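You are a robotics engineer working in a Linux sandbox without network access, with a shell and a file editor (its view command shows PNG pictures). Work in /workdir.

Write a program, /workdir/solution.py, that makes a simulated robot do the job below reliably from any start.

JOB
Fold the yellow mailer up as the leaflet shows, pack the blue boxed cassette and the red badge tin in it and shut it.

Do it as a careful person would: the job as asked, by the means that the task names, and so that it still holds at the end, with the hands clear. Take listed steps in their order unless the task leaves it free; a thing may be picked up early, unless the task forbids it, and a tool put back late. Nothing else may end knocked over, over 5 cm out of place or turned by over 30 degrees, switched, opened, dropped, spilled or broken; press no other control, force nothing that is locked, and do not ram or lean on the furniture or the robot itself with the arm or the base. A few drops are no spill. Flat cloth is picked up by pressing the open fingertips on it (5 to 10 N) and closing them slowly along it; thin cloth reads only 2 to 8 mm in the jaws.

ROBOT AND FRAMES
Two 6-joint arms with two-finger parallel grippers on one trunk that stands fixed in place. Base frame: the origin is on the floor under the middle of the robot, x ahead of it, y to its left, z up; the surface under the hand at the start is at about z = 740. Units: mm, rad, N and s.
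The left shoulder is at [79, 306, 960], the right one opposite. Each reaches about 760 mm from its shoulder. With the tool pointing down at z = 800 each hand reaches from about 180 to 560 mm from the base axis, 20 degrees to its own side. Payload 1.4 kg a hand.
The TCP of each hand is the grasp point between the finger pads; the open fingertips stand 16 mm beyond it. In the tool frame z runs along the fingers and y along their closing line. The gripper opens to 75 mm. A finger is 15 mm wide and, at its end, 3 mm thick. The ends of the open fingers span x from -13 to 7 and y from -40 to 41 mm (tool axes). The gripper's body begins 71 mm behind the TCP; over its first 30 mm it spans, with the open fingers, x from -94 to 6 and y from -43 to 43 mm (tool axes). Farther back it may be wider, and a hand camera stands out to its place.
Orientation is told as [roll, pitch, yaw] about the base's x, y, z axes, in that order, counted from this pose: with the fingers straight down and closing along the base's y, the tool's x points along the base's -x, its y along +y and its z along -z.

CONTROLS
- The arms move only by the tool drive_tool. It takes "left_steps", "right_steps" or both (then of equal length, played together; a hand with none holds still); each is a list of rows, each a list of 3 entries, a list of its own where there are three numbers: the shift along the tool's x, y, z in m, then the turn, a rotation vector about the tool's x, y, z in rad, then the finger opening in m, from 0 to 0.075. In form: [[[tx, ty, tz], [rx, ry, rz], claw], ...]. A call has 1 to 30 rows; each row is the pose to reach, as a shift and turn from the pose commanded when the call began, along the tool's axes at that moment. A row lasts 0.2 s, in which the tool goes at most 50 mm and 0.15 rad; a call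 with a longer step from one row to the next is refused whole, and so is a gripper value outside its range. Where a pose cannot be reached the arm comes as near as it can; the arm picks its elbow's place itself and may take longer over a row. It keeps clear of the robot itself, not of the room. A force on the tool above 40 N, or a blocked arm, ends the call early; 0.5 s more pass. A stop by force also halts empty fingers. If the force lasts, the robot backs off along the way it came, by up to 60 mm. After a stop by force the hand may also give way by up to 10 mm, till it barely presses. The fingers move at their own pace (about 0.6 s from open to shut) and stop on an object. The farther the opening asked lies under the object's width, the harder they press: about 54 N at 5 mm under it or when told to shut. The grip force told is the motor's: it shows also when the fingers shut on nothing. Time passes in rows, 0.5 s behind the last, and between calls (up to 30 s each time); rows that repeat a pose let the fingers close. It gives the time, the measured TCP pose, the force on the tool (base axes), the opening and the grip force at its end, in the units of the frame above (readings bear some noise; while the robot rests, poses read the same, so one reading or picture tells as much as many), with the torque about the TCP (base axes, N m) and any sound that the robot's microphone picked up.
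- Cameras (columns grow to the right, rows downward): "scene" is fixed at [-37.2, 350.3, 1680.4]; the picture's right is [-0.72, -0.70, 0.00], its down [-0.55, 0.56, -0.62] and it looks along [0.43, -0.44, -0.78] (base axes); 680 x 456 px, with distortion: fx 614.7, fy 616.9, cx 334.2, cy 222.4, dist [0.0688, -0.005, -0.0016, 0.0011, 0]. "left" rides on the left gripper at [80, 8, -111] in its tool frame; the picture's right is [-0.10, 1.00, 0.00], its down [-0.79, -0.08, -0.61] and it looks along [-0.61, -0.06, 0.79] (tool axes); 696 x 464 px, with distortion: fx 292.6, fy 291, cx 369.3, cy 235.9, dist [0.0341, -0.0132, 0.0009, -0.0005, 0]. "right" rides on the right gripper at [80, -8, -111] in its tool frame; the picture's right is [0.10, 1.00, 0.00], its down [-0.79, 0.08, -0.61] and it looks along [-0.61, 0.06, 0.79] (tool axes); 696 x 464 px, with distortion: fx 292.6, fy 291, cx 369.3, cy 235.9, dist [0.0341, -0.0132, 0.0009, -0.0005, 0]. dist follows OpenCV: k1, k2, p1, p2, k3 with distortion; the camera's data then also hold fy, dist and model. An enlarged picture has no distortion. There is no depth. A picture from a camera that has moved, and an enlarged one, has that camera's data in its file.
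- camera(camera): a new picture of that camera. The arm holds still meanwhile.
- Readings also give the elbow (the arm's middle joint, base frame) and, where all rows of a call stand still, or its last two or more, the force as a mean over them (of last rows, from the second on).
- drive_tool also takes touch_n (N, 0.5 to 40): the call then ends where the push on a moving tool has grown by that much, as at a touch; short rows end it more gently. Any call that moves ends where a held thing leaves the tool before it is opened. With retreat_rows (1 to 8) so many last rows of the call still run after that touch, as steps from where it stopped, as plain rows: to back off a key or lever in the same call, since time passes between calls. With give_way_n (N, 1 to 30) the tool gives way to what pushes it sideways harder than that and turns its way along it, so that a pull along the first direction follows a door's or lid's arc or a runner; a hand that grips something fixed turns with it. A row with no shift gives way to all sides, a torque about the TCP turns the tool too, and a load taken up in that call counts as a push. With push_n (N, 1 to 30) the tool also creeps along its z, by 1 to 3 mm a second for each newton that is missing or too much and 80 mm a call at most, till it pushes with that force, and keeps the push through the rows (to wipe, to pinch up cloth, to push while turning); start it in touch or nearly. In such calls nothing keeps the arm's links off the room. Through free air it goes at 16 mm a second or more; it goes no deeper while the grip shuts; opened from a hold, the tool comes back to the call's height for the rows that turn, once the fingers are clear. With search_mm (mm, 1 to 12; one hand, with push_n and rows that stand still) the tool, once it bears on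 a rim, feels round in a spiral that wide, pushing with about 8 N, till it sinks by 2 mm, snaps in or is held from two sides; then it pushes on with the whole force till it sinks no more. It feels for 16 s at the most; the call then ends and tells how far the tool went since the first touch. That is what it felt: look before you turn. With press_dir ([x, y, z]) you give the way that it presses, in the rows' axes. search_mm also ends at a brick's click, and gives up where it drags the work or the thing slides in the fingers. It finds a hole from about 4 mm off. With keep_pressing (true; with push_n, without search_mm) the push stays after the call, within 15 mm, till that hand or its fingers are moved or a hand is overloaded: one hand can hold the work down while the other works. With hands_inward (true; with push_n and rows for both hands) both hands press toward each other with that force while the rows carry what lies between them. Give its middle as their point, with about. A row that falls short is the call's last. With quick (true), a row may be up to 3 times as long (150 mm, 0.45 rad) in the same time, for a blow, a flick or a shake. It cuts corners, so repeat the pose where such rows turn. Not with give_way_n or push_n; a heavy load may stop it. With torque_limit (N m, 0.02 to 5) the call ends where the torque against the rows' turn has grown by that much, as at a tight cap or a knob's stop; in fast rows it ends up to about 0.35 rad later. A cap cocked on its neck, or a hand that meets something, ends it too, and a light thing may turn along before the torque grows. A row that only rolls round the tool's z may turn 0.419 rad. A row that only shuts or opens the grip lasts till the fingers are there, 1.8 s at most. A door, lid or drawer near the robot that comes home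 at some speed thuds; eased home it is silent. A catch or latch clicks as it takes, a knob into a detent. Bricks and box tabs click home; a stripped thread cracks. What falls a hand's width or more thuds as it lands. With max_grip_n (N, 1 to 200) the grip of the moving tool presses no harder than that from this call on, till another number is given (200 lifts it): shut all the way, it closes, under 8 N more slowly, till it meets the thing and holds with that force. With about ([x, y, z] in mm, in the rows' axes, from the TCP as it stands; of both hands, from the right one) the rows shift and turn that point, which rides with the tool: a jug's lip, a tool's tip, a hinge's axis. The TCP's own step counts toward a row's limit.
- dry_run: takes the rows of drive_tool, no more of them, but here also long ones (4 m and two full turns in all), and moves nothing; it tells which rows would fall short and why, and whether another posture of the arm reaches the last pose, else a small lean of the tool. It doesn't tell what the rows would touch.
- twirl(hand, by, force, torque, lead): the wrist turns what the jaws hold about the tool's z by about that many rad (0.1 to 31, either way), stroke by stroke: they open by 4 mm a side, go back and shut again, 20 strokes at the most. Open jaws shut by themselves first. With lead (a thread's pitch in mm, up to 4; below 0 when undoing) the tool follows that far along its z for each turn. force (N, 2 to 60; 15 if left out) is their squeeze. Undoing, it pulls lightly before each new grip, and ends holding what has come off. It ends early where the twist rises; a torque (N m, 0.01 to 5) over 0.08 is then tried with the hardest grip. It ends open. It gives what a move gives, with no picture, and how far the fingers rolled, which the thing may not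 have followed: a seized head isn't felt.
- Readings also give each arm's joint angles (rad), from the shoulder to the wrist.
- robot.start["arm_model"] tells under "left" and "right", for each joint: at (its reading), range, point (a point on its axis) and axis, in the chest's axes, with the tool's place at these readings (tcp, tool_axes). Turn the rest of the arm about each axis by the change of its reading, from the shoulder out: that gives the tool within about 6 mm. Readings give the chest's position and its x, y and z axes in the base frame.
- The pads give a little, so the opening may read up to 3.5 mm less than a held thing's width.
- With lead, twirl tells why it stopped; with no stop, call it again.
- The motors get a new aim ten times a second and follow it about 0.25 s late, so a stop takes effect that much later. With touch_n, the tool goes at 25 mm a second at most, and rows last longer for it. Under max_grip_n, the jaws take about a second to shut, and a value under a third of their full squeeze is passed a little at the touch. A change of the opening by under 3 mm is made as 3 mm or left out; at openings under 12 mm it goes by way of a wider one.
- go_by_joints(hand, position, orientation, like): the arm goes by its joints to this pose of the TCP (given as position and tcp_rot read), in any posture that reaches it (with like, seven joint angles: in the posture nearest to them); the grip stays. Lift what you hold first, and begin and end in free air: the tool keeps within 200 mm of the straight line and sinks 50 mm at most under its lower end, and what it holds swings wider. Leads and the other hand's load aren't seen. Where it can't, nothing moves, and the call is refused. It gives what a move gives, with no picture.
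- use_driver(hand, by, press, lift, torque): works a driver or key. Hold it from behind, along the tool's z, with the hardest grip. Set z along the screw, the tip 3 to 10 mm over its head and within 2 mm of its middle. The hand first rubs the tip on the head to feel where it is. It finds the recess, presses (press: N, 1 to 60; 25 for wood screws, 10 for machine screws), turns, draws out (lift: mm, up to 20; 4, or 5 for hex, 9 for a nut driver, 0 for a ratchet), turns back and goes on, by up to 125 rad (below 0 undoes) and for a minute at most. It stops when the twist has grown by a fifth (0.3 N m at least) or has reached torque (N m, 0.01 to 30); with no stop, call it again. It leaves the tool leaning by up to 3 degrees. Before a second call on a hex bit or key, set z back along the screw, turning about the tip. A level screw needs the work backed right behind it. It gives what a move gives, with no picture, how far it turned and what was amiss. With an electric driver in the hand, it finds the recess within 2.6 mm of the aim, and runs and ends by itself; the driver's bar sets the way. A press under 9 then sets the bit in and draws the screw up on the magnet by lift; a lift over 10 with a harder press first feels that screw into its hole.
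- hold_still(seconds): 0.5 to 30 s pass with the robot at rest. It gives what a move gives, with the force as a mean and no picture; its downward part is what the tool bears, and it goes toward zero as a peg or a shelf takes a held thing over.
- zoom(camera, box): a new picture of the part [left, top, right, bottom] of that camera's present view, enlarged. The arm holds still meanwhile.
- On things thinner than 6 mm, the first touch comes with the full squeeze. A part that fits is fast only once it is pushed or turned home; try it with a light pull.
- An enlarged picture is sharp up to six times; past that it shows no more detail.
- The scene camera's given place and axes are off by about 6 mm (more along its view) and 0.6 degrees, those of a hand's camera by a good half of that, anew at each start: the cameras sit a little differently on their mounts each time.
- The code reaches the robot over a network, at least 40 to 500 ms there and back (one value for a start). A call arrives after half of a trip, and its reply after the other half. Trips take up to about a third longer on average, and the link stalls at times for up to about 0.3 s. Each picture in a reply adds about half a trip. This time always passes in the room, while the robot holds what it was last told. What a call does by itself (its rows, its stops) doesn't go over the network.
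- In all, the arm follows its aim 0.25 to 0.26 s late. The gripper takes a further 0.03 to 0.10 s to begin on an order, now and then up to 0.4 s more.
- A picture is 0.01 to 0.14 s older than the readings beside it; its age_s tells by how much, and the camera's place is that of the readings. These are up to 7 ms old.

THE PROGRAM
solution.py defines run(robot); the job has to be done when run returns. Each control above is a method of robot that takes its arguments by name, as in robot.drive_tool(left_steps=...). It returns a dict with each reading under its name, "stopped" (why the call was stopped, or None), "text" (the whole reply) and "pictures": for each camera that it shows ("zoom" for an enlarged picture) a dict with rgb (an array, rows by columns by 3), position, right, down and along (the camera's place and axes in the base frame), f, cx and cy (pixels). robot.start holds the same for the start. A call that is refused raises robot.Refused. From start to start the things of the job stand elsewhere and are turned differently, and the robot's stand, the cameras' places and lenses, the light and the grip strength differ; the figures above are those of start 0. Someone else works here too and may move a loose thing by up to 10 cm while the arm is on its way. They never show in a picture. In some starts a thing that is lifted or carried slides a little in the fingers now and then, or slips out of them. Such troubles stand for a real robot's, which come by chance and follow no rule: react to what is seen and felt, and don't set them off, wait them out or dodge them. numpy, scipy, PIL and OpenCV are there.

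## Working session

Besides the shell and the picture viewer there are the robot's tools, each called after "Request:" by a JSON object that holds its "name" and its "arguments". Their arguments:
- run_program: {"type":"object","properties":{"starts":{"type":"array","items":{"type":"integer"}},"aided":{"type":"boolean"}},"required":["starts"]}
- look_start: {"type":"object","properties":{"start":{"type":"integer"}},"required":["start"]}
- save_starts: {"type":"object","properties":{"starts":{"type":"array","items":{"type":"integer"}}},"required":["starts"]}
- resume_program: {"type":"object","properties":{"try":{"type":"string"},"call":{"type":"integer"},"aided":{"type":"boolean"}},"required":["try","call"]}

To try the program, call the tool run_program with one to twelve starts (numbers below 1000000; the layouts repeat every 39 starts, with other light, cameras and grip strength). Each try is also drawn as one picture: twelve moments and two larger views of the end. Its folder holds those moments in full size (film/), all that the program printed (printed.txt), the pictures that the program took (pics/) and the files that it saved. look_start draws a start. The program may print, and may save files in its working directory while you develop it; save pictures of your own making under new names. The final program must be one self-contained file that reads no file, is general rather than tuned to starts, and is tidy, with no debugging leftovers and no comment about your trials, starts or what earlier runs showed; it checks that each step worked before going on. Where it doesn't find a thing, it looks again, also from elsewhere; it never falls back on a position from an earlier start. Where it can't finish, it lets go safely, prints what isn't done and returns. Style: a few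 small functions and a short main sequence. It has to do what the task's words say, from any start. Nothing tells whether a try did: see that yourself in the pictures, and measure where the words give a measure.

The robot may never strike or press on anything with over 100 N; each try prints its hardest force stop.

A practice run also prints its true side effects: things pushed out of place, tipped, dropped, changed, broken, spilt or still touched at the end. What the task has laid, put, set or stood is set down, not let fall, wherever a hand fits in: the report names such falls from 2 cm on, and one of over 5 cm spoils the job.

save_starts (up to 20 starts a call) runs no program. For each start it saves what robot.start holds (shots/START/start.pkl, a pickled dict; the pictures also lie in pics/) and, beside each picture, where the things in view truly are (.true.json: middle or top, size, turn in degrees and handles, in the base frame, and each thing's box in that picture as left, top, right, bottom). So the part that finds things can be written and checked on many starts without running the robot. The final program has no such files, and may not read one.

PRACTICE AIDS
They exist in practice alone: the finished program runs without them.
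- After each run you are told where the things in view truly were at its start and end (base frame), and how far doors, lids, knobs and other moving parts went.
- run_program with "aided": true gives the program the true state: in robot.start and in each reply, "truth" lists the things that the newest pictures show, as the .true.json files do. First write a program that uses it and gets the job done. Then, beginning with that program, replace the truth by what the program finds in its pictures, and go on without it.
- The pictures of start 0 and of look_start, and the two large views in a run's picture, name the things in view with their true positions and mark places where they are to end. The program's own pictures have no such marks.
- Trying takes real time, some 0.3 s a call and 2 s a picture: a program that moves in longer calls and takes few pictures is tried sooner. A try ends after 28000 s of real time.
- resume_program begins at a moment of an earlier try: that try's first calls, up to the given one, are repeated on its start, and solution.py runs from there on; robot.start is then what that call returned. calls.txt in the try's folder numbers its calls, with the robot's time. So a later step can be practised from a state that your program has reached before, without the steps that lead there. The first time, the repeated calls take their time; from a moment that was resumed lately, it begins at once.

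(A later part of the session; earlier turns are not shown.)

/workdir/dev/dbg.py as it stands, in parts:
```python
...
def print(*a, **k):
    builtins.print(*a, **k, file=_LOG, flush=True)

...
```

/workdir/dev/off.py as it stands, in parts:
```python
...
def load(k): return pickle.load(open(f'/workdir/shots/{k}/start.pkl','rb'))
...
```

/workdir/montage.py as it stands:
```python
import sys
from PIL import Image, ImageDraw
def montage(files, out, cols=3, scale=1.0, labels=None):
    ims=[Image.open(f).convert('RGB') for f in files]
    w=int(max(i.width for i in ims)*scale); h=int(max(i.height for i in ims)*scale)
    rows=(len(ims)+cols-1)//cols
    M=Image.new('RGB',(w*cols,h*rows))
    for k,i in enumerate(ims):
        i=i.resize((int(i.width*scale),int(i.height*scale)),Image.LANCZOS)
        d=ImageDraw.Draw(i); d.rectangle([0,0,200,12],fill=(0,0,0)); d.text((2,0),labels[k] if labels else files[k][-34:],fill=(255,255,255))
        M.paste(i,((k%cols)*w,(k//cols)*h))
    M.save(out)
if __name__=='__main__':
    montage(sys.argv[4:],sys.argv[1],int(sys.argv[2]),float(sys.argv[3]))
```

```bash
cd /workdir && cat dev/a_geom.py dev/c_rig.py
```

```text
import cv2
import numpy as np
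from scipy.ndimage import map_coordinates
from scipy.spatial.transform import Rotation

X, Y, Z = np.eye(3)
TABLE = 740.0
HALF_CARD = 1.4


class Failed(Exception):
    """A step could not be done."""


# ---------------------------------------------------------------- frames (4 x 4; mm, degrees)

def unit(v):
    return np.asarray(v, float) / np.linalg.norm(v)


def frame(rot=None, pos=(0, 0, 0)):
    t = np.eye(4)
    t[:3, :3] = np.eye(3) if rot is None else rot
    t[:3, 3] = pos
    return t


def shift(x=0, y=0, z=0):
    return frame(pos=(x, y, z))


def turn(axis, angle, about=(0, 0, 0)):
    rot = cv2.Rodrigues(np.asarray(axis, float) * np.radians(angle))[0]
    return frame(rot, about - rot @ about)


def twist(v):
    """The small move given by a shift (mm) and a rotation vector (degrees)."""
    return frame(cv2.Rodrigues(np.radians(v[3:]))[0], v[:3])


def inv(t):
    return frame(t[:3, :3].T, -t[:3, :3].T @ t[:3, 3])


def carry(t, points):
    return np.asarray(points, float) @ t[:3, :3].T + t[:3, 3]


def rotvec(t):
    return Rotation.from_matrix(t[:3, :3]).as_rotvec(degrees=True)


def apart(a, b):
    """Distance and angle between two frames."""
    return np.linalg.norm(a[:3, 3] - b[:3, 3]), np.linalg.norm(rotvec(inv(a) @ b))


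def between(a, b, part):
    d = inv(a) @ b
    return a @ twist(np.r_[d[:3, 3], rotvec(d)] * part)


# ---------------------------------------------------------------- the mailer's die cut

def mirrored(half):
    return half + [(-x, y) for x, y in half[::-1] if x]


def die_cut():
    """Panel name -> parent, point on its crease, the crease's axis, outline in the flat blank.

    The blank's x runs along the box to its right, y toward the lid. Outlines run anticlockwise.
    """
    notch = [(11, -115.5), (10, -111), (7.7, -107.6), (4.4, -105.3), (0, -104.4)][::-1]
    panels = {
        'base': (None, (0, 0), X, mirrored([(83.2, -54), (83.2, 54)])),
        'front': ('base', (0, -54), -X, mirrored(notch + [(80, -115.5), (80, -54)])),
        'back': ('base', (0, 54), X, mirrored([(80, 54), (80, 114.8)])),
        'lid': ('back', (0, 114.8), X, mirrored([(72, 114.8), (72, 219.5)])),
        'tuck': ('lid', (0, 219.5), X, mirrored([(68, 219.5), (68, 250), (66.5, 260.2), (62, 268),
                                                 (56.4, 272), (50, 274.5), (42, 275.2)]))}
    ear = [(80, 58), (126.3, 58), (130, 62), (130, 97.8), (105, 112), (80, 113.3)]
    wing = [(72, 117.5), (81, 119), (88.6, 122), (98, 128.2), (109.2, 139.6), (121.5, 156.8),
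            (124.6, 162.3), (124.5, 195), (72, 213.4)]
    sides = {'front ear': ('front', 80, [(x, -y) for x, y in ear[::-1]]),
             'back ear': ('back', 80, ear),
             'wing': ('lid', 72, wing),
             'outer': ('base', 83.2, [(83.2, -55.6), (144.4, -55.6), (144.4, 55.6), (83.2, 55.6)]),
             'top': ('outer', 144.4, [(144.4, -52), (151, -52), (151, 52), (144.4, 52)]),
             'inner': ('top', 151, [(151, -51.8), (210.5, -48.6), (210.5, 48.6), (151, 51.8)])}
    for s in (1, -1):
        for name, (parent, x, outline) in sides.items():
            panels[name, s] = ((parent, s) if parent in sides else parent, (s * x, 0), -s * Y,
                               [(s * u, v) for u, v in outline[::s]])
    return {name: (parent, np.array([*point, 0.0]), axis, np.array(outline, float))
            for name, (parent, point, axis, outline) in panels.items()}


PANELS = die_cut()
NAMES = list(PANELS)
SLOTS = [np.array([(x - 2.7, y - 11.6), (x - 2.7, y + 11.6), (x + 2.7, y + 11.6), (x + 2.7, y - 11.6)])
         for x in (-77, 77) for y in (-28.5, 28.5)]


def panel_map():
    """Which panel lies where in the flat blank: 2 cells a millimetre, -1 for none."""
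    cells = np.full((1200, 1200), -1, np.int16)
    for k, (*_, outline) in enumerate(PANELS.values()):
        cv2.fillPoly(cells, [np.round(outline * 2 + 600).astype(np.int32)], k)
    return cells


PANEL_MAP = panel_map()


def panel_at(points):
    cell = np.clip(np.nan_to_num(points[..., :2]) * 2 + 600.5, 0, 1199).astype(int)
    return PANEL_MAP[cell[..., 1], cell[..., 0]]


def edge_samples():
    """Points along the panels' edges, their outward normals, their panels, and the panels beyond."""
    found = []
    outlines = [(k, p[3]) for k, p in enumerate(PANELS.values())] + [(0, slot) for slot in SLOTS]
    for k, outline in outlines:
        for a, b in zip(outline, np.roll(outline, -1, 0)):
            count = int(np.linalg.norm(b - a) / 5 + 0.3)
            normal = unit([b[1] - a[1], a[0] - b[0], 0])
            found += [(np.r_[a + (b - a) * (i + 0.5) / count, 0], normal, k) for i in range(count)]
    points, normals, owner = map(np.array, zip(*found))
    beyond = panel_at(points + normals)
    return points, normals, owner, np.where(beyond == owner, -1, beyond)


EDGE_POINTS, EDGE_NORMALS, EDGE_OWNER, EDGE_BEYOND = edge_samples()


def folded(base, angles):
    """Each panel's frame, which takes points of the flat blank to where they are now."""
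    frames = {'base': base}
    for name, angle in zip(NAMES[1:], angles):
        parent, point, axis, _ = PANELS[name]
        frames[name] = frames[parent] @ turn(axis, angle, point)
    return frames


# ---------------------------------------------------------------- arms

TOOL_DOWN = np.diag([-1.0, 1.0, -1.0])
JOINTS = [0, 1, 3, 4, 5, 6]
TIP = 15.5


def read_pose(reply, hand):
    rot = Rotation.from_euler('xyz', reply[hand + '_tcp_rot']).as_matrix() @ TOOL_DOWN
    return frame(rot, reply[hand + '_position'])


def hand_hulls(gap):
    """Convex pieces of a hand in its tool frame: two fingers, the body, the wrist, the camera."""
    def block(xs, ys, zs):
        return np.array([(x, y, z) for x in xs for y in ys for z in zs], float)
    finger = np.array([(7, 0, 16), (7, 3, 16), (-4, 0, 16), (-4, 3, 16), (7, 0, -71), (7, 25, -71),
                       (7, 25, -58), (-78, 0, -58), (-78, 25, -58), (-95, 0, -71), (-95, 25, -71)], float)
    return [(finger + (0, gap / 2, 0)) * (1, s, 1) for s in (1, -1)] + [
        block((-95, 7), (-45, 45), (-101, -61)), block((-76, -12), (-32, 32), (-260, -101)),
        block((62, 102), (-24, 24), (-135, -95)), block((-12, 70), (-12, 12), (-135, -112))]


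class Chain:
    """One arm's kinematics; angles in degrees."""

    def __init__(self, model, chest):
        self.zero = np.degrees(model['at'])[JOINTS]
        self.limits = np.degrees(model['range'])[JOINTS].T
        self.points = np.array(model['point'])[JOINTS] + chest
        self.axes = np.array([unit(model['axis'][j]) for j in JOINTS])
        rot = Rotation.from_matrix(np.transpose(model['tool_axes'])).as_matrix()
        self.tool = frame(rot, np.add(model['tcp'], chest))

    def links(self, q):
        frames = [np.eye(4)]
        for axis, angle, point in zip(self.axes, q - self.zero, self.points):
            frames.append(frames[-1] @ turn(axis, angle, point))
        return frames[1:]

    def pose(self, q):
        return self.links(q)[-1] @ self.tool

    def solve(self, goal, q):
        """Joint angles that reach a pose, sought from q on, and by how much they miss it."""
        for _ in range(40):
            links = self.links(q)
            now = links[-1] @ self.tool
            error = np.r_[(goal[:3, 3] - now[:3, 3]) / 4, rotvec(goal @ inv(now))]
            if abs(error).max() < 0.005:
                break
            axes = np.array([t[:3, :3] @ a for t, a in zip(links, self.axes)])
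            arms = now[:3, 3] - np.array([carry(t, p) for t, p in zip(links, self.points)])
            jac = np.hstack([np.radians(np.cross(axes, arms)) / 4, axes]).T
            step = np.linalg.solve(jac.T @ jac + 1e-3 * np.eye(6), jac.T @ error)
            q = np.clip(q + step * min(1, 25 / abs(step).max()), *self.limits)
        return q, abs(error).max()


# ---------------------------------------------------------------- moving and looking

HANDS = ('left', 'right')
SIDE = {'left': 1, 'right': -1}


def tips_at(point, along, across, tip=(1.5, 0, TIP)):
    """The tool pose with its fingers along one direction, its y about across, and a tool point at point."""
    z = unit(along)
    x = unit(np.cross(across, z))
    return frame(np.transpose([x, np.cross(z, x), z]), point) @ shift(*-np.array(tip, float))


class Rig:
    """The robot, driven in true poses."""

    def __init__(self, robot):
        self.robot, self.world = robot, World(robot.start)
        self.note(robot.start)
        self.command = dict(self.joints)
        self.opening = {h: 75.0 for h in HANDS}

    def note(self, reply):
        self.reply = reply
        self.gaps = {h: reply[h + '_finger_gap'] for h in HANDS}
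        self.joints = {h: chain.solve(read_pose(reply, h), np.degrees(reply[h + '_joint angles'])[JOINTS])[0]
                       for h, chain in self.world.chains.items()}

    def pose(self, hand):
        return self.world.tool(hand, self.joints[hand])

    def aim(self, hand):
        return self.world.tool(hand, self.command[hand])

    def readings_for(self, hand, pose, near):
        """The joint readings at which the tool truly has this pose."""
        offsets = self.world.x[self.world.OFFSETS[hand]]
        q, miss = self.world.chains[hand].solve(pose, near + offsets)
        if miss > 1:
            raise Failed(f'the {hand} hand cannot reach {np.round(pose[:3, 3])}')
        return q - offsets

    def play(self, tracks, **options):
        """Plays rows of (joint readings, opening) for one hand or both. Tells why it stopped, if it did."""
        for first in range(0, len(next(iter(tracks.values()))), 30):
            steps = {}
            for hand, track in tracks.items():
                chain, part = self.world.chains[hand], track[first:first + 30]
                moves = [inv(chain.pose(self.command[hand])) @ chain.pose(q) for q, _ in part]
                steps[hand + '_steps'] = [[(t[:3, 3] / 1000).tolist(), np.radians(rotvec(t)).tolist(), gap / 1000]
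                                          for t, (_, gap) in zip(moves, part)]
                self.command[hand], self.opening[hand] = part[-1]
            self.note(self.robot.drive_tool(**steps, **options))
            short = [h for h in tracks if f'{h} hand out of reach' in self.reply['text']]
            if self.reply['stopped'] or short:
                self.command.update({h: self.joints[h] for h in (tracks if self.reply['stopped'] else short)})
                return self.reply['stopped'] or 'out of reach'
        return None

    def move(self, speed=25, rest=0, left=None, right=None, **options):
        """Straight moves through waypoints, each a pose or (pose, opening); speed is in mm a row."""
        routes = {h: r if isinstance(r, list) else [r] for h, r in zip(HANDS, (left, right)) if r is not None}
        now = {h: (self.aim(h), self.opening[h]) for h in routes}
        tracks = {h: [] for h in routes}
        for k in range(max(map(len, routes.values()))):
            goals = {h: r[min(k, len(r) - 1)] for h, r in routes.items()}
            goals = {h: g if isinstance(g, tuple) else (g, now[h][1]) for h, g in goals.items()}
            spans = np.array([apart(now[h][0], goals[h][0]) for h in routes])
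            count = int(np.ceil(max(spans[:, 0].max() / speed, spans[:, 1].max() / min(7, 0.6 * speed), 0.01)))
            for h, track in tracks.items():
                (a, gap_a), (b, gap_b) = now[h], goals[h]
                for part in np.arange(1, count + 1) / count:
                    q = self.readings_for(h, between(a, b, part), track[-1][0] if track else self.command[h])
                    track.append((q, gap_a + (gap_b - gap_a) * part))
            now = goals
        return self.play({h: t + t[-1:] * rest for h, t in tracks.items()}, **options)

    def swing(self, left=None, right=None):
        """Goes through free air, joint by joint, to a pose or (pose, opening)."""
        goals = {h: g if isinstance(g, tuple) else (g, self.opening[h])
                 for h, g in zip(HANDS, (left, right)) if g is not None}
        ends = {h: self.readings_for(h, g[0], self.world.chains[h].zero) for h, g in goals.items()}
        count = 2
        for h, end in ends.items():
            poses = [self.world.chains[h].pose(q) for q in np.linspace(self.command[h], end, 11)]
            count = max(count, int(np.ceil(10 * (np.array([apart(*p) for p in zip(poses, poses[1:])]) / (42, 7.5)).max())))
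        self.play({h: [(q, goals[h][1]) for q in np.linspace(self.command[h], end, count + 1)[1:]]
                   for h, end in ends.items()})
        for h in ends:
            distance, angle = apart(self.pose(h), self.aim(h))
            if distance > 12 or angle > 5:
                self.command[h] = self.joints[h]

    def settle(self, hand, pose, within=1.2):
        """Creeps on till the tool, in free air, is at the pose in spite of the joints' friction."""
        for _ in range(3):
            error = pose[:3, 3] - self.pose(hand)[:3, 3]
            if np.linalg.norm(error) < within:
                break
            self.move(rest=1, **{hand: shift(*0.8 * error) @ self.aim(hand)})

    def view(self, camera):
        """A new picture; the scene camera's is enlarged about the mailer."""
        if camera == 'scene':
            whole = View(camera, self.robot.start['pictures'][camera], self.joints, self.gaps)
            corners = [carry(t, np.c_[PANELS[n][3], 0 * PANELS[n][3][:, 0]]) for n, t in self.world.panels().items()]
            pixels = whole.project(self.world.camera(whole), np.concatenate(corners))
            box = np.r_[np.maximum(pixels.min(0) - 25, 0), np.minimum(pixels.max(0) + 25, whole.size)]
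            picture = self.robot.zoom(camera=camera, box=box.astype(int).tolist())['pictures']['zoom']
        else:
            picture = self.robot.camera(camera=camera)['pictures'][camera]
        return View(camera, picture, self.joints, self.gaps)

    def look(self, *cameras):
        return self.world.fit([self.view(c) for c in cameras])
```

```bash
cd /workdir && cat dev/b_vision.py dev/dbg.py dev/x_common.py dev/off.py
```

```text
# ---------------------------------------------------------------- pictures

class View:
    """A picture, its lens, and where the robot says that it was taken."""

    def __init__(self, camera, picture, joints, gaps):
        self.camera, self.joints, self.gaps = camera, joints, gaps
        self.told = frame(np.transpose([picture[k] for k in ('right', 'down', 'along')]), picture['position'])
        self.focal = np.array([picture['f'], picture.get('fy') or picture['f']])
        self.centre = np.array([picture['cx'], picture['cy']])
        self.dist = np.array(picture['dist'] if 'dist' in picture else np.zeros(5), float)
        self.rgb = cv2.GaussianBlur(picture['rgb'].astype(np.float32), (0, 0), 0.7)
        self.size = np.array(self.rgb.shape[1::-1])
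        _, green, blue = np.moveaxis(self.rgb, 2, 0)
        self.glow = green - blue
        self.yellow = self.glow / (green + blue + 15)

    def project(self, pose, points):
        """Pixels of points; those behind or far beside the camera land outside the picture."""
        p = carry(inv(pose), points)
        x, y = np.moveaxis(np.clip(p[..., :2] / np.maximum(p[..., 2:], 1e-3), -2, 2), -1, 0)
        k1, k2, p1, p2, k3 = self.dist
        r2 = np.minimum(x * x + y * y, 3)
        gain = 1 + r2 * (k1 + r2 * (k2 + r2 * k3))
        return self.centre + self.focal * np.stack([x * gain + 2 * p1 * x * y + p2 * (r2 + 2 * x * x),
                                                    y * gain + 2 * p2 * x * y + p1 * (r2 + 2 * y * y)], -1)

    def shows(self, pixels, margin=3):
        return ((pixels > margin) & (pixels < self.size - 1 - margin)).all(-1)


def sample(image, pixels):
    return map_coordinates(image, [pixels[..., 1], pixels[..., 0]], order=1, mode='nearest')


def hidden_by_card(frames, eye, points, owner):
    hidden = np.zeros(len(points), bool)
    for k, t in enumerate(frames.values()):
        start, ends = carry(inv(t), eye), carry(inv(t), points)
        with np.errstate(divide='ignore', invalid='ignore'):
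            part = start[2] / (start[2] - ends[:, 2])
            hit = start + part[:, None] * (ends - start)
            ahead = (part > 0) & ((1 - part) * np.linalg.norm(ends - start, axis=1) > 2)
        hidden |= ahead & (panel_at(hit) == k) & (owner != k)
    return hidden


def visible_edges(frames, eye):
    """Samples on the edges that bound the card as seen from eye: flat points, normals, panels."""
    side = np.array([np.sign(carry(inv(t), eye)[2]) for t in frames.values()])
    crease = EDGE_BEYOND >= 0
    keep = ~crease | (side[EDGE_OWNER] != side[EDGE_BEYOND])
    points = EDGE_POINTS + HALF_CARD * (side[EDGE_OWNER, None] * Z + 0.7 * crease[:, None] * EDGE_NORMALS)
    stack = np.array(list(frames.values()))[EDGE_OWNER]
    world = place(stack, points)
    facing = abs(np.sum(stack[:, :3, 2] * (world - eye), 1)) / np.linalg.norm(world - eye, axis=1)
    keep &= (facing > 0.12) & ~hidden_by_card(frames, eye, place(stack, points - 2 * EDGE_NORMALS), EDGE_OWNER)
    keep &= ~hidden_by_card(frames, eye, world, EDGE_OWNER)
    return points[keep], EDGE_NORMALS[keep], EDGE_OWNER[keep]


def place(stack, points):
    return np.einsum('nij,nj->ni', stack[:, :3, :3], points) + stack[:, :3, 3]


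def edge_strength(view, pixels, normals, steps):
    """How much the card seems to end at each of so many steps along the normals (0 to about 1)."""
    line = pixels[:, None] + normals[:, None] * np.arange(steps[0] - 2, steps[-1] + 2.1, 0.5)[:, None]
    yellow, glow = sample(view.yellow, line), sample(view.glow, line)
    drop = (glow[:, 3:-5] - glow[:, 5:-3]) / (glow[:, :-8].clip(0) + 10) + yellow[:, 3:-5] - yellow[:, 5:-3]
    return drop * np.clip((yellow[:, :-8] - 0.3) / 0.15, 0, 1)


def find_edges(view, pixels, normals, reach):
    """Offsets along the normals to the card's edges within reach, and which of them were found."""
    steps = np.arange(-np.ceil(reach.max()), np.ceil(reach.max()) + 0.1, 0.5)
    strength = edge_strength(view, pixels, normals, steps)
    best = np.argmax(np.minimum(strength, 0.35 + 0.2 * strength) * np.clip(1 - 0.5 * (steps / reach[:, None]) ** 2, 0, 1), 1)
    best = np.clip(best, 1, len(steps) - 2)
    a, b, c = (strength[np.arange(len(best)), best + i] for i in (-1, 0, 1))
    offsets = steps[best] + 0.5 * np.clip(0.5 * (a - c) / np.minimum(a - 2 * b + c, -1e-6), -1, 1)
    return offsets, (b > 0.1) & (abs(offsets) < reach)


# ---------------------------------------------------------------- what is known of the scene

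class World:
    """Mean and covariance of the mailer's pose and folds, the joints' errors and the cameras' errors."""

    BOX, FOLDS, SCENE = slice(0, 3), slice(3, 19), slice(43, 49)
    OFFSETS = {'left': slice(19, 25), 'right': slice(31, 37)}
    MOUNTS = {'left': slice(25, 31), 'right': slice(37, 43), 'scene': SCENE}
    JITTER = np.array([0.6, 0.6, 0.6, 0.15, 0.15, 0.15])

    def __init__(self, start):
        self.chains = {h: Chain(start['arm_model'][h], np.array(start['chest position'])) for h in self.OFFSETS}
        self.lens = {h: inv(read_pose(start, h)) @ View(h, start['pictures'][h], None, None).told for h in self.chains}
        arm = [0.8, 0.6, 0.6, 1.8, 1.8, 1.8, 3, 3, 3.5, 0.35, 0.35, 0.35]
        self.x = np.zeros(49)
        self.cov = np.diag(np.r_[15, 15, 4, [0.2] * 16, arm, arm, 5, 5, 8, 0.6, 0.6, 0.6] ** 2)

    def box(self, x=None):
        x = self.x if x is None else x
        return shift(x[0], x[1], TABLE + HALF_CARD) @ turn(Z, x[2])

    def panels(self, x=None):
        return folded(self.box(x), (self.x if x is None else x)[self.FOLDS])

    def angle(self, name):
        return self.x[2 + NAMES.index(name)]

    def doubt(self, index, spread, value=None):
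        """Something may have changed by about spread, or is now near value."""
        self.cov[index, index] += np.square(spread)
        if value is not None:
            self.x[index] = value

    def expect(self, name, angle, spread):
        self.doubt(2 + NAMES.index(name), spread, angle)

    def tool(self, hand, joints, x=None):
        """Where a tool truly is at these readings."""
        return self.chains[hand].pose(joints + (self.x if x is None else x)[self.OFFSETS[hand]])

    def camera(self, view, x=None):
        x = self.x if x is None else x
        mount = twist(x[self.MOUNTS[view.camera]])
        if view.camera == 'scene':
            return view.told @ mount
        return self.tool(view.camera, view.joints[view.camera], x) @ self.lens[view.camera] @ mount

    def hand_mask(self, view):
        """Where in the picture the hands and forearms are."""
        mask = np.zeros(view.size[::-1], np.uint8)
        pose = self.camera(view)
        for hand, chain in self.chains.items():
            tool = self.tool(hand, view.joints[hand])
            pieces = [carry(tool, p) for p in hand_hulls(view.gaps[hand])[:4 if hand == view.camera else 6]]
            if hand != view.camera:
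                joints = [carry(t, p) for t, p in zip(chain.links(view.joints[hand]), chain.points)]
                ball = 45 * np.r_[np.eye(3), -np.eye(3)]
                pieces += [np.r_[a + ball, b + ball] for a, b in zip(joints[1:4], joints[2:5])]
            for piece in pieces:
                piece = np.concatenate([piece + part * (piece[:, None] - piece) for part in (0.25, 0.5)]).reshape(-1, 3)
                piece = piece[carry(inv(pose), piece)[:, 2] > 15]
                if len(piece):
                    cv2.fillConvexPoly(mask, cv2.convexHull(view.project(pose, piece).astype(np.int32)), 1)
        return cv2.dilate(mask, np.ones((9, 9), np.uint8))

    def edges(self, view, mask, x, pose):
        """Visible edge samples: flat points, their panels, their pixels and their normals there."""
        frames = self.panels(x)
        points, normals, owner = visible_edges(frames, pose[:3, 3])
        stack = np.array(list(frames.values()))[owner]
        pixels, out, along = (view.project(pose, place(stack, points + d))
                              for d in (0, normals / 2, np.cross(Z, normals) / 2))
        across = (along - pixels) @ [[0, 1], [-1, 0]]
        across *= (np.sign(np.sum(across * (out - pixels), 1)) / (np.linalg.norm(across, axis=1) + 1e-9))[:, None]
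        keep = view.shows(pixels) & (sample(mask, pixels) == 0)
        return points[keep], owner[keep], pixels[keep], across[keep]

    def slopes(self, view, x, pose, points, owner):
        """How the pixels of these samples move with the state and with the picture's own jitter."""
        frames = self.panels(x)
        world = place(np.array(list(frames.values()))[owner], points)
        pixels = view.project(pose, world)
        jac = np.zeros((len(points), 2, len(x) + 6))
        for i in range(19):
            nudged = np.array(list(self.panels(x + 0.1 * (np.arange(len(x)) == i)).values()))
            jac[..., i] = (view.project(pose, place(nudged[owner], points)) - pixels) / 0.1
        for i in range(6):
            jac[..., len(x) + i] = (view.project(pose @ twist(0.1 * np.eye(6)[i]), world) - pixels) / 0.1
        before = inv(self.camera(view, x))
        for i in np.r_[self.MOUNTS[view.camera], self.OFFSETS.get(view.camera, slice(0))]:
            move = before @ self.camera(view, x + 0.1 * (np.arange(len(x)) == i))
            jac[..., i] = jac[..., len(x):] @ np.r_[move[:3, 3], rotvec(move)] / 0.1
        return jac

    def fit(self, views):
        """Corrects the state by the card's edges in these pictures. Gives the share of edges found, by panel."""
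        n = len(self.x)
        prior = np.r_[self.x, np.zeros(6 * len(views))]
        cov = np.diag(np.r_[np.zeros(n), np.tile(self.JITTER, len(views)) ** 2])
        cov[:n, :n] = self.cov
        state, stiffness, masks = prior.copy(), np.linalg.inv(cov), [self.hand_mask(v) for v in views]
        for narrowing in (1, 1, 0.7, 0.5, 0.3, 0.2, 0.1, 0.05, 0, 0):
            rows, offsets, reaches, noises, owners, hits = [], [], [], [], [], []
            for k, view in enumerate(views):
                own = slice(n + 6 * k, n + 6 * k + 6)
                pose = self.camera(view, state[:n]) @ twist(state[own])
                points, owner, pixels, across = self.edges(view, masks[k], state[:n], pose)
                if not len(points):
                    continue
                slope = np.einsum('ni,nij->nj', across, self.slopes(view, state[:n], pose, points, owner))
                jac = np.zeros((len(points), len(state)))
                jac[:, :n], jac[:, own] = slope[:, :n], slope[:, n:]
                scale = np.linalg.norm(slope[:, n:n + 2], axis=1)
                reach = np.clip(2.5 * narrowing * np.sqrt(np.sum(jac @ cov * jac, 1)), 2 + scale, 50)
                offset, hit = find_edges(view, pixels, across, reach)
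                for part, values in zip((rows, offsets, reaches, noises, owners, hits),
                                        (jac, offset, reach, 1 + scale, owner, hit)):
                    part.append(values)
            if not rows:
                return {}
            jac, offset, reach, noise, owner, hit = map(np.concatenate, (rows, offsets, reaches, noises, owners, hits))
            step = np.zeros(len(state))
            for tolerance in (1, 0.5, 0.3, 0.3, 0.3):
                weight = hit / (1 + ((offset - jac @ step) / (tolerance * reach)) ** 2) ** 2
                weight /= noise ** 2 + (0.5 * reach * (narrowing > 0)) ** 2
                information = stiffness + jac.T * weight @ jac
                step = np.linalg.solve(information, jac.T * weight @ offset - stiffness @ (state - prior))
            state += step
        self.x, self.cov = state[:n], np.linalg.inv(information)[:n, :n]
        good = hit & (abs(offset - jac @ step) < 0.7 * noise)
        return {NAMES[k]: (good[owner == k].sum(), (owner == k).sum()) for k in np.unique(owner)}

    def fit_fingertips(self, view):
        """Corrects a hand camera's mount by where it sees the open fingertips. Tells whether it saw both."""
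        tips = np.array([(6.5, s * (view.gaps[view.camera] / 2 + 1.5), 15.3) for s in (-1, 1)])
        mount = self.MOUNTS[view.camera]

        def pixels(x):
            return view.project(self.lens[view.camera] @ twist(x[mount]), tips).ravel()
        seen = [fingertip(view, guess) for guess in pixels(self.x).reshape(2, 2)]
        if any(p is None for p in seen):
            return False
        jac = np.transpose([(pixels(self.x + 0.1 * e) - pixels(self.x)) / 0.1 for e in np.eye(len(self.x))])
        error, spread = np.ravel(seen) - pixels(self.x), jac @ self.cov @ jac.T + 0.5 * np.eye(4)
        if error @ np.linalg.solve(spread, error) > 25:
            return False
        gain = self.cov @ jac.T @ np.linalg.inv(spread)
        self.x, self.cov = self.x + gain @ error, self.cov - gain @ jac @ self.cov
        return True


def fingertip(view, guess):
    """The apex of the dark finger that points up the picture near guess, or None."""
    u, v = np.round(guess).astype(int) - 30
    patch = cv2.resize(view.rgb[v:v + 70, u:u + 60, 0], None, fx=4, fy=4, interpolation=cv2.INTER_CUBIC)
    ground, finger = np.median(patch[:60]), np.percentile(patch[-30:], 8)
    _, labels = cv2.connectedComponents((patch < (ground + finger) / 2).astype(np.uint8))
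    blob = labels == np.bincount(labels[-1][labels[-1] > 0], minlength=2).argmax()
    rows, columns = np.nonzero(blob)
    if finger > 0.6 * ground or not len(rows) or not 0 < rows.min() < 230 or not 40 < blob[rows.min() + 40].sum() < 88:
        return None
    return u + columns[rows < rows.min() + 10].mean() / 4 - 0.375, v + rows.min() / 4 - 0.5


def overlay(world, view, scale=1):
    im = np.clip(view.rgb, 0, 255)
    im = (255 * (im / 255) ** 0.8).astype(np.uint8)
    if scale != 1: im = cv2.resize(im, None, fx=scale, fy=scale, interpolation=cv2.INTER_CUBIC)
    mask = world.hand_mask(view)
    _, _, pixels, across = world.edges(view, mask, world.x, world.camera(view))
    if len(pixels):
        off, hit = find_edges(view, pixels, across, np.full(len(pixels), 3.0))
        for p, o, h in zip(pixels, off, hit):
            cv2.circle(im, tuple(np.round((p + .5) * scale - .5).astype(int)), 1, (0, 0, 255) if h and abs(o) < 1.8 else (255, 0, 0), -1)
    cs, _ = cv2.findContours(mask, cv2.RETR_LIST, cv2.CHAIN_APPROX_SIMPLE)
    cv2.drawContours(im, [(c * scale).astype(np.int32) for c in cs], -1, (0, 160, 0), 1)
    return im[..., ::-1]


import pickle, copy
np.set_printoptions(suppress=True, precision=1, linewidth=220)
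TRUTH = {}


def short(n):
    return n if isinstance(n, str) else n[0] + ('R' if n[1] > 0 else 'L')


class Spy:
    """Wraps the robot in development: numbers calls, keeps the truth."""
    def __init__(self, robot):
        self._r = robot; self.start = robot.start; self.n = 0; self.Refused = robot.Refused; self.keep(robot.start)
    def keep(self, r):
        if r.get('pictures') or self.n == 0:
            self.fresh = {t['name'].replace('yellow mailer ', ''): t for t in r.get('truth', [])}
            TRUTH.update(self.fresh)
    def __getattr__(self, name):
        def call(**kw):
            if RIG: record(RIG[0], self.n)
            self.n += 1
            r = getattr(self._r, name)(**kw)
            self.keep(r)
            odd = [l for l in r['text'].split('\n') if not l.startswith(('t:', 'left_', 'right_', 'chest', 'left joints', 'right joints', 'taken', 'stop')) and 'f, cx and cy' not in l]
            if odd or r['stopped']: print(f'   [{self.n}] {name}:', r['stopped'], '|', ' / '.join(odd)[:300])
            return r
        return call


def state(rig, tag=''):
    W = rig.world; s = f'[{rig.robot.n}] {tag}'
    for h in HANDS:
        B = inv(W.box())
        s += f' | {h[0]} tip {carry(B @ rig.pose(h), (1.5, 0, TIP))} aim {carry(B @ rig.aim(h), (1.5, 0, TIP))} dr {apart(rig.pose(h), rig.aim(h))[1]:.1f} F {B[:3,:3] @ rig.reply[h + "_ft_force"]} g {rig.gaps[h]}'
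    print(s)


def truth(rig, tag=''):
    f = rig.robot.fresh
    print(f'[{rig.robot.n}] {tag} TRUTH', {k: t['now'] for k, t in f.items() if 'now' in t and abs(t['now']) > 0.5}, [(t['centre'], t['yaw'], t['tilt']) for k, t in f.items() if k == 'yellow mailer'])


def snap(rig, tag, cams=('scene',)):
    vs = [rig.view(c) for c in cams]
    truth(rig, tag)
    return vs


def save_state(rig, name):
    pickle.dump(({k: v for k, v in rig.world.__dict__.items() if k != 'chains'}, rig.command, rig.opening, rig.robot.n), open(name, 'wb'))


import builtins
_LOG = open('log.txt', 'a') if __name__ != '__main__' else None
def print(*a, **k):
    builtins.print(*a, **k, file=_LOG, flush=True)

_view_init, _fit = View.__init__, World.fit
def _vi(self, camera, picture, joints, gaps):
    _view_init(self, camera, picture, joints, gaps); self.args = (camera, picture, joints, gaps)
View.__init__ = _vi
FITS = [0]
def _f(self, views, *a, **k):
    before = copy.deepcopy(self)
    out = _fit(self, views, *a, **k)
    if _LOG:
        FITS[0] += 1
        pickle.dump((before.__dict__ | {'chains': None}, [v.args for v in views], self.x, dict(TRUTH)), open(f'fit{FITS[0]:03d}.pkl', 'wb'))
        ims = [cv2.copyMakeBorder(i := overlay(self, v), 0, max(0, 464 - i.shape[0]), 0, 0, 0)[:464] for v in views]
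        cv2.imwrite(f'fit{FITS[0]:03d}.jpg', np.hstack(ims))
    return out
World.fit = _f


_play = Rig.play
MOVES = []
def _p(self, tracks, **o):
    out = _play(self, tracks, **o)
    if _LOG:
        with open('moves.pkl', 'ab') as f:
            pickle.dump(dict(n=self.robot.n, out=out, opts=o, command=dict(self.command), joints=dict(self.joints), raw={k: v for k, v in self.reply.items() if k not in ('pictures', 'truth')}, moved=list(tracks)), f)
    return out
Rig.play = _p


RIG = []
def record(rig, n):
    with open('states.pkl', 'ab') as f:
        pickle.dump((n, {k: v for k, v in rig.world.__dict__.items() if k != 'chains'}, {k: v for k, v in rig.__dict__.items() if k not in ('robot', 'world', 'reply')}), f)


def begin(robot):
    spy = Spy(robot)
    pickle.dump(robot.start, open('start.pkl', 'wb'))
    rig = Rig(spy); RIG.append(rig)
    return rig


def restore(robot, run, call):
    import shutil
    start = pickle.load(open(f'/workdir/runs/{run}/start.pkl', 'rb'))
    pickle.dump(start, open('start.pkl', 'wb'))
    spy = Spy(robot); now = spy.start; spy.start = start; spy.n = call
    rig = Rig(spy)
    with open(f'/workdir/runs/{run}/states.pkl', 'rb') as f:
        while True:
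            n, w, r = pickle.load(f)
            if n == call: break
    rig.world.__dict__.update(w); rig.__dict__.update(r); rig.reply = now
    RIG.append(rig)
    return rig


def calibrate_aided(rig):
    W = rig.world
    m = TRUTH['yellow mailer']; W.x[:3] = *m['centre'][:2], m['yaw']
    c = np.r_[W.x[:2], TABLE]
    for lean, yaw, out, up in ((0, 10, 130, 130), (25, 70, 140, 90), (-5, 0, 130, 60)):
        goals = {h: shift(*c + (-20, s * out, up)) @ turn(X, -s * lean) @ turn(Z, -s * yaw) @ frame(TOOL_DOWN) for h, s in SIDE.items()}
        rig.swing(**goals)
        vs = [rig.view(h) for h in HANDS]
        print([W.fit_fingertips(v) for v in vs], np.sum(list(W.fit(vs).values()), 0), W.x[:3])
    print(W.x[19:31], W.x[31:43])


def press(rig, hand, pose, depth=8):
    rig.move(**{hand: shift(z=12) @ pose})
    rig.settle(hand, shift(z=12) @ pose)
    rig.move(speed=6, rest=1, **{hand: shift(z=-12 - depth) @ rig.aim(hand)})


def lean_dir(x=0, y=0):
    return unit((np.tan(np.radians(x)), np.tan(np.radians(y)), -1))


def st(rig, hand, tag):
    B = inv(rig.world.box()); g = rig.gaps[hand] / 2
    print(f'[{rig.robot.n}]', tag, 'tips', carry(B @ rig.pose(hand), [(1.5, -g, TIP), (1.5, g, TIP)]).ravel(), 'aim-pose', carry(B @ rig.aim(hand), (0, 0, TIP)) - carry(B @ rig.pose(hand), (0, 0, TIP)),
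          'rot', rotvec(B @ rig.aim(hand) @ inv(B @ rig.pose(hand))), 'F', B[:3, :3] @ rig.reply[hand + '_ft_force'], 'gap', rig.gaps[hand], rig.reply[hand + '_grasp_force'])
"""offline helpers: exec the dev modules, load a start"""
import pickle, sys
for f in ('a_geom','b_vision','c_rig'):
    exec(open(f'/workdir/dev/{f}.py').read())
np.set_printoptions(suppress=True, precision=1, linewidth=220)
def load(k): return pickle.load(open(f'/workdir/shots/{k}/start.pkl','rb'))
def lean_dir(x=0, y=0): return unit((np.tan(np.radians(x)), np.tan(np.radians(y)), -1))
def moves(run):
    out=[]
    with open(f'/workdir/runs/{run}/moves.pkl','rb') as f:
        while True:
            try: out.append(pickle.load(f))
            except EOFError: return out
def jacobian(ch,q):
    links=ch.links(q); now=links[-1]@ch.tool
    axes=np.array([t[:3,:3]@a for t,a in zip(links,ch.axes)])
    arms=now[:3,3]-np.array([carry(t,p) for t,p in zip(links,ch.points)])
    return np.hstack([np.cross(axes,arms)/1000,axes]).T
```

```bash
cd /workdir && cat dev/x2.py dev/x3.py; nproc; free -g; ls start0/pics shots/13 shots/13/pics runs/017_start3 runs/017_start3/film; cat shots/13/pics/000_scene.true.json | head -c 5000
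```

```text
def resync(rig, h):
    p = rig.world.chains[h].pose(rig.joints[h])
    rig.note(rig.robot.go_by_joints(hand=h, position=p[:3, 3].tolist(), orientation=Rotation.from_matrix(p[:3, :3] @ TOOL_DOWN).as_euler('xyz').tolist()))
    rig.command[h] = rig.world.chains[h].solve(p, rig.joints[h])[0]


def pinch_lift(rig, h, crease, out, width, lean, grip, push, bias=0, top=32, inset=8):
    W = rig.world
    out = np.array(out, float); axis = np.cross(out, Z)
    pivot = np.array(crease) - inset * out + 1.4 * Z
    def pinch(roll, gap, flip, z=0):
        return shift(z=z) @ W.box() @ turn(axis, roll, pivot) @ tips_at(pivot, lean, -flip * out, (1.5, flip * gap / 2, TIP))
    ch = W.chains[h]
    def margin(f):
        q, m = ch.solve(pinch(20, 66, f), ch.zero)
        return min((q - ch.limits[0]).min(), (ch.limits[1] - q).min()) - m
    f = max((1, -1), key=margin); print('---- flip', f, margin(f), grip, push, bias)
    rig.swing(**{h: (pinch(-2.4 + bias, 75, f, 50), 75)})
    rig.look(h); print(W.x[:3])
    rig.move(**{h: pinch(-2.4 + bias, 75, f, 8)})
    rig.settle(h, pinch(-2.4 + bias, 75, f, 8)); st(rig, h, 'above')
    base = rig.aim(h) @ inv(pinch(-2.4 + bias, 75, f))
    o = dict(push_n=push, press_dir=(-rig.aim(h)[2, :3]).tolist())
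    rig.move(rest=8, **{h: rig.aim(h)}, **o); st(rig, h, 'down'); print(rig.reply[h + '_ft_torque'])
    g = width + inset
    rig.move(rest=8, max_grip_n=grip, **{h: (base @ pinch(-2.4 + bias, g, f), width - 5)}); st(rig, h, 'closed'); print(rig.reply[h + '_ft_torque'])
    rig.move(speed=5, **{h: [base @ pinch(r + bias, g, f) for r in (-1.8, -1.2, -0.6, 0, 0.5, 1, 2, 3, 5)]}, **o); st(rig, h, 'begun'); snap(rig, '', (h,))
    o = dict(push_n=push, press_dir=(-rig.aim(h)[2, :3]).tolist())
    rig.move(speed=5, **{h: [base @ pinch(r, g - 1, f) for r in np.arange(8, top + 1, 4)]}, **o); st(rig, h, top); snap(rig, '', (h,))
    rig.move(rest=3, **{h: (base @ pinch(top, 75, f, 10), 75)}); st(rig, h, 'opened')
    rig.move(**{h: [base @ pinch(top / 2, 75, f, 40), base @ pinch(0, 75, f, 80)]}); st(rig, h, 'up')
    resync(rig, h); st(rig, h, 'synced'); snap(rig, 'released', (h,))
    return max(t.get('now', 0) for t in rig.robot.fresh.values())


def run(robot):
    rig = Rig(Spy(robot)); W = rig.world
    calibrate_aided(rig)
    B = W.box()
    rig.swing(right=B @ tips_at((220, -20, 130), -Z, -X))
    for grip, push, bias, lean in ((12, 18, 0, 0), (16, 22, 0, 10), (9, 14, -1, 0)):
        if pinch_lift(rig, 'left', (-35, -54, 0), -Y, 61.5, lean_dir(lean), grip, push, bias) > 8: break
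    pinch_lift(rig, 'left', (-151, 0, 0), -X, 59.5, lean_dir(0), 12, 18)
    rig.swing(left=B @ tips_at((-220, -20, 200), -Z, -X))
    pinch_lift(rig, 'right', (151, 0, 0), X, 59.5, lean_dir(0), 9, 14)
    save_state(rig, 'state.pkl')


def run(robot):
    rig = restore(robot, '016_start3', 99); W = rig.world
    W.x[1] += 12
    B = W.box()
    def arc(a, r, lean, g=75): return B @ tips_at((83 + r * np.cos(np.radians(a)), 0, r * np.sin(np.radians(a))), (-np.sin(np.radians(lean)), 0, -np.cos(np.radians(lean))), -X, (1.5, -g / 2, TIP))
    rig.move(right=[arc(35, 150, 55), (arc(15, 160, 55), 0), arc(8, 150, 65, 0), arc(15, 60, 65, 0)]); snap(rig, 'free', ('right',))
    def at(a): return arc(a - 4, 52, min(65, max(30, 115 - a)), 0)
    def sweep(a, b): rig.move(speed=12, right=[at(t) for t in np.linspace(a, b, 6)[1:]])
    now = 20
    for top, wait, back in ((95, 0, 30), (95, 30, 30), (120, 0, 45), (120, 30, 45), (150, 0, 60), (150, 30, 60)):
        sweep(now, top); st(rig, 'right', top); snap(rig, 'held', ('right',))
        if wait: rig.robot.hold_still(seconds=wait)
        sweep(top, back); snap(rig, f'back to {back:.0f}', ('right',))
        now = back
    for _ in range(3):
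        rig.robot.hold_still(seconds=30); snap(rig, 'later', ('right',))
2
               total        used        free      shared  buff/cache   available
Mem:               3           0           3           0           0           3
Swap:              0           0           0
runs/017_start3:
calls.txt
film
film.png
log.txt
moves.pkl
pics
printed.txt
solution.py
start.pkl
states.pkl

runs/017_start3/film:
00_96s.png
01_102s.png
02_114s.png
03_122s.png
04_143s.png
05_160s.png
06_191s.png
07_233s.png
08_276s.png
09_309s.png
10_371s.png
11_371s.png

shots/13:
pics
start.pkl

shots/13/pics:
000_left.json
000_left.png
000_left.true.json
000_right.json
000_right.png
000_right.true.json
000_scene.json
000_scene.png
000_scene.true.json

start0/pics:
000_left.json
000_left.png
000_right.json
000_right.png
000_scene.json
000_scene.png
{"time_s": 0.0, "things": [{"name": "yellow mailer", "centre": [407.0, 22.0, 741.0], "size": [166.0, 108.0, 3.0], "yaw": -157.0, "tilt": 0, "foot_top_z": [740.0, 743.0], "box": [257, 217, 340, 272]}, {"name": "blue boxed cassette", "centre": [438.0, 248.0, 783.0], "size": [109.0, 70.0, 17.0], "yaw": -88.0, "tilt": 90, "foot_top_z": [748.0, 818.0], "box": [257, 146, 276, 167]}, {"name": "yellow mailer inside", "top": [409.0, 19.0, 743.0], "size": [122.0, 81.0], "yaw": -157.0}, {"name": "red badge tin", "centre": [407.0, -373.0, 749.0], "size": [50.0, 50.0, 18.0], "yaw": -175.0, "tilt": 0, "foot_top_z": [740.0, 758.0], "box": [376, 353, 403, 381]}, {"name": "yellow mailer right back ear", "centre": [344.0, -95.0, 741.0], "handles": [[326.0, -98.0, 741.0]], "moves": "turns", "axis": [-0.39, 0.92, 0.0], "pivot": [367.0, -87.0, 741.0], "now": 0.0, "shut_open": [90.0, 0.0], "box": [280, 271, 314, 294]}, {"name": "yellow mailer right lid wing", "centre":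 [386.0, -169.0, 741.0], "handles": [[370.0, -187.0, 741.0]], "moves": "turns", "axis": [-0.39, 0.92, 0.0], "pivot": [406.0, -158.0, 741.0], "now": 0.0, "shut_open": [90.0, 0.0], "box": [314, 282, 353, 315]}, {"name": "yellow mailer right wall top", "centre": [271.0, -35.0, 741.0], "moves": "turns", "axis": [-0.39, 0.92, 0.0], "pivot": [274.0, -34.0, 741.0], "now": 0.0, "shut_open": [90.0, 0.0], "box": [237, 265, 272, 289]}, {"name": "yellow mailer right inner wall", "centre": [240.0, -48.0, 741.0], "handles": [[220.0, -57.0, 741.0]], "moves": "turns", "axis": [-0.39, 0.92, 0.0], "pivot": [268.0, -37.0, 741.0], "now": 0.0, "shut_open": [90.0, 0.0], "box": [218, 267, 270, 306]}, {"name": "yellow mailer right outer wall", "centre": [302.0, -22.0, 741.0], "moves": "turns", "axis": [-0.39, 0.92, 0.0], "pivot": [330.0, -10.0, 741.0], "now": -0.0, "shut_open": [90.0, 0.0], "box": [237, 250, 292, 289]}, {"name": "yellow mailer back wall", "centre": [440.0, -56.0, 741.0], "moves": "turns", "axis": [-0.92, -0.39, 0.0], "pivot": [428.0, -27.0, 741.0], "now": -0.0, "shut_open": [90.0, 0.0], "box": [293, 231, 360, 284]}, {"name": "yellow mailer lid", "centre": [473.0, -132.0, 741.0], "moves": "turns", "axis": [-0.92, -0.39, 0.0], "pivot": [452.0, -83.0, 741.0], "now": -0.0, "shut_open": [90.0, 0.0], "box": [317, 245, 395, 306]}, {"name": "order slip", "centre": [520.0, 730.0, 880.0], "corners": [[415.0, 656.0, 880.0], [625.0, 656.0, 880.0], [625.0, 804.0, 880.0], [415.0, 804.0, 880.0]], "top_z": 881.0, "own_corners": [[415.0, 804.0, 880.0], [415.0, 656.0, 880.0], [625.0, 656.0, 880.0], [625.0, 804.0, 880.0]], "lies_open": 0.99, "box": [196, 28, 270, 64]}, {"name": "yellow mailer right front ear", "centre": [279.0, 58.0, 741.0], "handles": [[264.0, 48.0, 741.0]], "moves": "turns", "axis":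 [-0.39, 0.92, 0.0], "pivot": [300.0, 70.0, 741.0], "now": -0.0, "shut_open": [90.0, 0.0], "box": [228, 237, 256, 260]}, {"name": "yellow mailer tuck flap", "centre": [504.0, -205.0, 741.0], "handles": [[511.0, -222.0, 741.0]], "moves": "turns", "axis": [-0.92, -0.39, 0.0], "pivot": [493.0, -180.0, 741.0], "now": -0.0, "shut_open": [90.0, 0.0], "box": [357, 267, 411, 314]}, {"name": "yellow mailer front wall", "centre": [374.0, 100.0, 741.0], "moves": "turns", "axis": [0.92, 0.39, 0.0], "pivot": [386.0, 72.0, 741.0], "now": 0.0, "shut_open": [90.0, 0.0], "box": [239, 204, 283, 249]}, {"name": "cassette stand", "centre": [438.0, 248.0, 750.0], "size": [130.0, 70.0, 20.0], "yaw": -88.0, "tilt": 0, "foot_top_z": [740.0, 760.0], "box": [252, 164, 267, 196]}]}
```

View /workdir/start0/pics/000_scene.png

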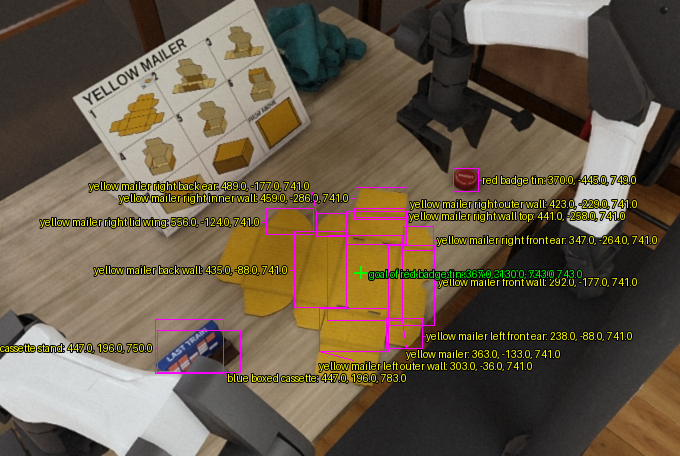

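```bash
cd /workdir && cat > /tmp/lay.py <<'E'
import json,glob
for k in range(20):
    T={}
    for s in (k,k+39):
        for f in glob.glob(f'shots/{s}/pics/*.true.json'):
            for t in json.load(open(f))['things']:
                T.setdefault(t['name'],t)
    o={n:t for n,t in T.items() if not n.startswith('yellow mailer ')}
    print(k,' | '.join(f"{n.split()[-1]} {[int(v) for v in t.get('centre',t.get('top'))[:2]]} {t.get('yaw','')}" for n,t in sorted(o.items())))
E
python3 /tmp/lay.py; python3 montage.py /tmp/m.png 4 0.5 $(for k in 0 1 2 3 5 6 7 10 12 13 15 17; do echo shots/$k/pics/000_scene.png; done)
```

```text
0 cassette [447, 196] -91.0 | stand [447, 196] -91.0 | slip [520, 680]  | tin [370, -445] -152.0 | mailer [363, -133] -58.0
1 cassette [346, 243] -89.0 | stand [346, 243] -89.0 | tin [313, -359] 164.0 | mailer [380, -99] -87.0
2 cassette [451, 380] -90.0 | stand [451, 380] -90.0 | slip [520, 830]  | tin [403, -278] 153.0 | mailer [376, 76] -71.0
3 cassette [410, 371] -91.0 | stand [410, 371] -91.0 | tin [366, -248] -176.0 | mailer [367, 29] -87.0
4 cassette [406, 311] -90.0 | stand [406, 311] -90.0 | tin [371, -336] 162.0 | mailer [367, -10] -101.0
5 cassette [447, 256] -90.0 | stand [447, 256] -90.0 | slip [520, 730]  | tin [368, -365] 144.0 | mailer [405, -147] -15.0
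6 cassette [520, 282] -92.0 | stand [520, 282] -92.0 | slip [620, 730]  | tin [484, -416] -170.0 | mailer [462, -41] -73.0
7 cassette [552, 429] -91.0 | stand [552, 429] -91.0 | tin [472, -216] -176.0 | mailer [464, 51] -108.0
8 cassette [392, 234] -87.0 | tin [362, -399] -165.0 | mailer [365, -71] -120.0
9 cassette [443, 321] -93.0 | stand [443, 321] -93.0 | slip [520, 780]  | tin [386, -299] 174.0 | mailer [363, 49] -86.0
10 cassette [530, 365] -88.0 | stand [530, 365] -88.0 | tin [460, -258] 168.0 | mailer [455, -43] -44.0
11 cassette [484, 333] -92.0 | stand [484, 333] -92.0 | tin [458, -343] 165.0 | mailer [430, 15] -125.0
12 cassette [390, 349] -87.0 | stand [390, 349] -87.0 | tin [408, -276] 169.0 | mailer [349, 81] -126.0
13 cassette [438, 248] -88.0 | stand [438, 248] -88.0 | slip [520, 730]  | tin [407, -373] -175.0 | mailer [407, 22] -157.0
14 cassette [457, 252] -89.0 | stand [457, 252] -89.0 | tin [470, -392] -168.0 | mailer [394, -43] -81.0
15 cassette [392, 268] -90.0 | stand [392, 268] -90.0 | tin [368, -374] -173.0 | mailer [406, -122] 36.0
16 cassette [453, 312] -89.0 | stand [453, 312] -89.0 | tin [429, -327] 153.0 | mailer [447, 15] -74.0
17 cassette [420, 410] -90.0 | stand [420, 410] -90.0 | tin [420, -220] 177.0 | mailer [438, 22] 37.0
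18 cassette [413, 271] -92.0 | stand [413, 271] -92.0 | tin [386, -360] 164.0 | mailer [389, -47] -106.0
19 cassette [422, 346] -88.0 | stand [422, 346] -88.0 | tin [379, -292] 176.0 | mailer [392, 98] -156.0
```

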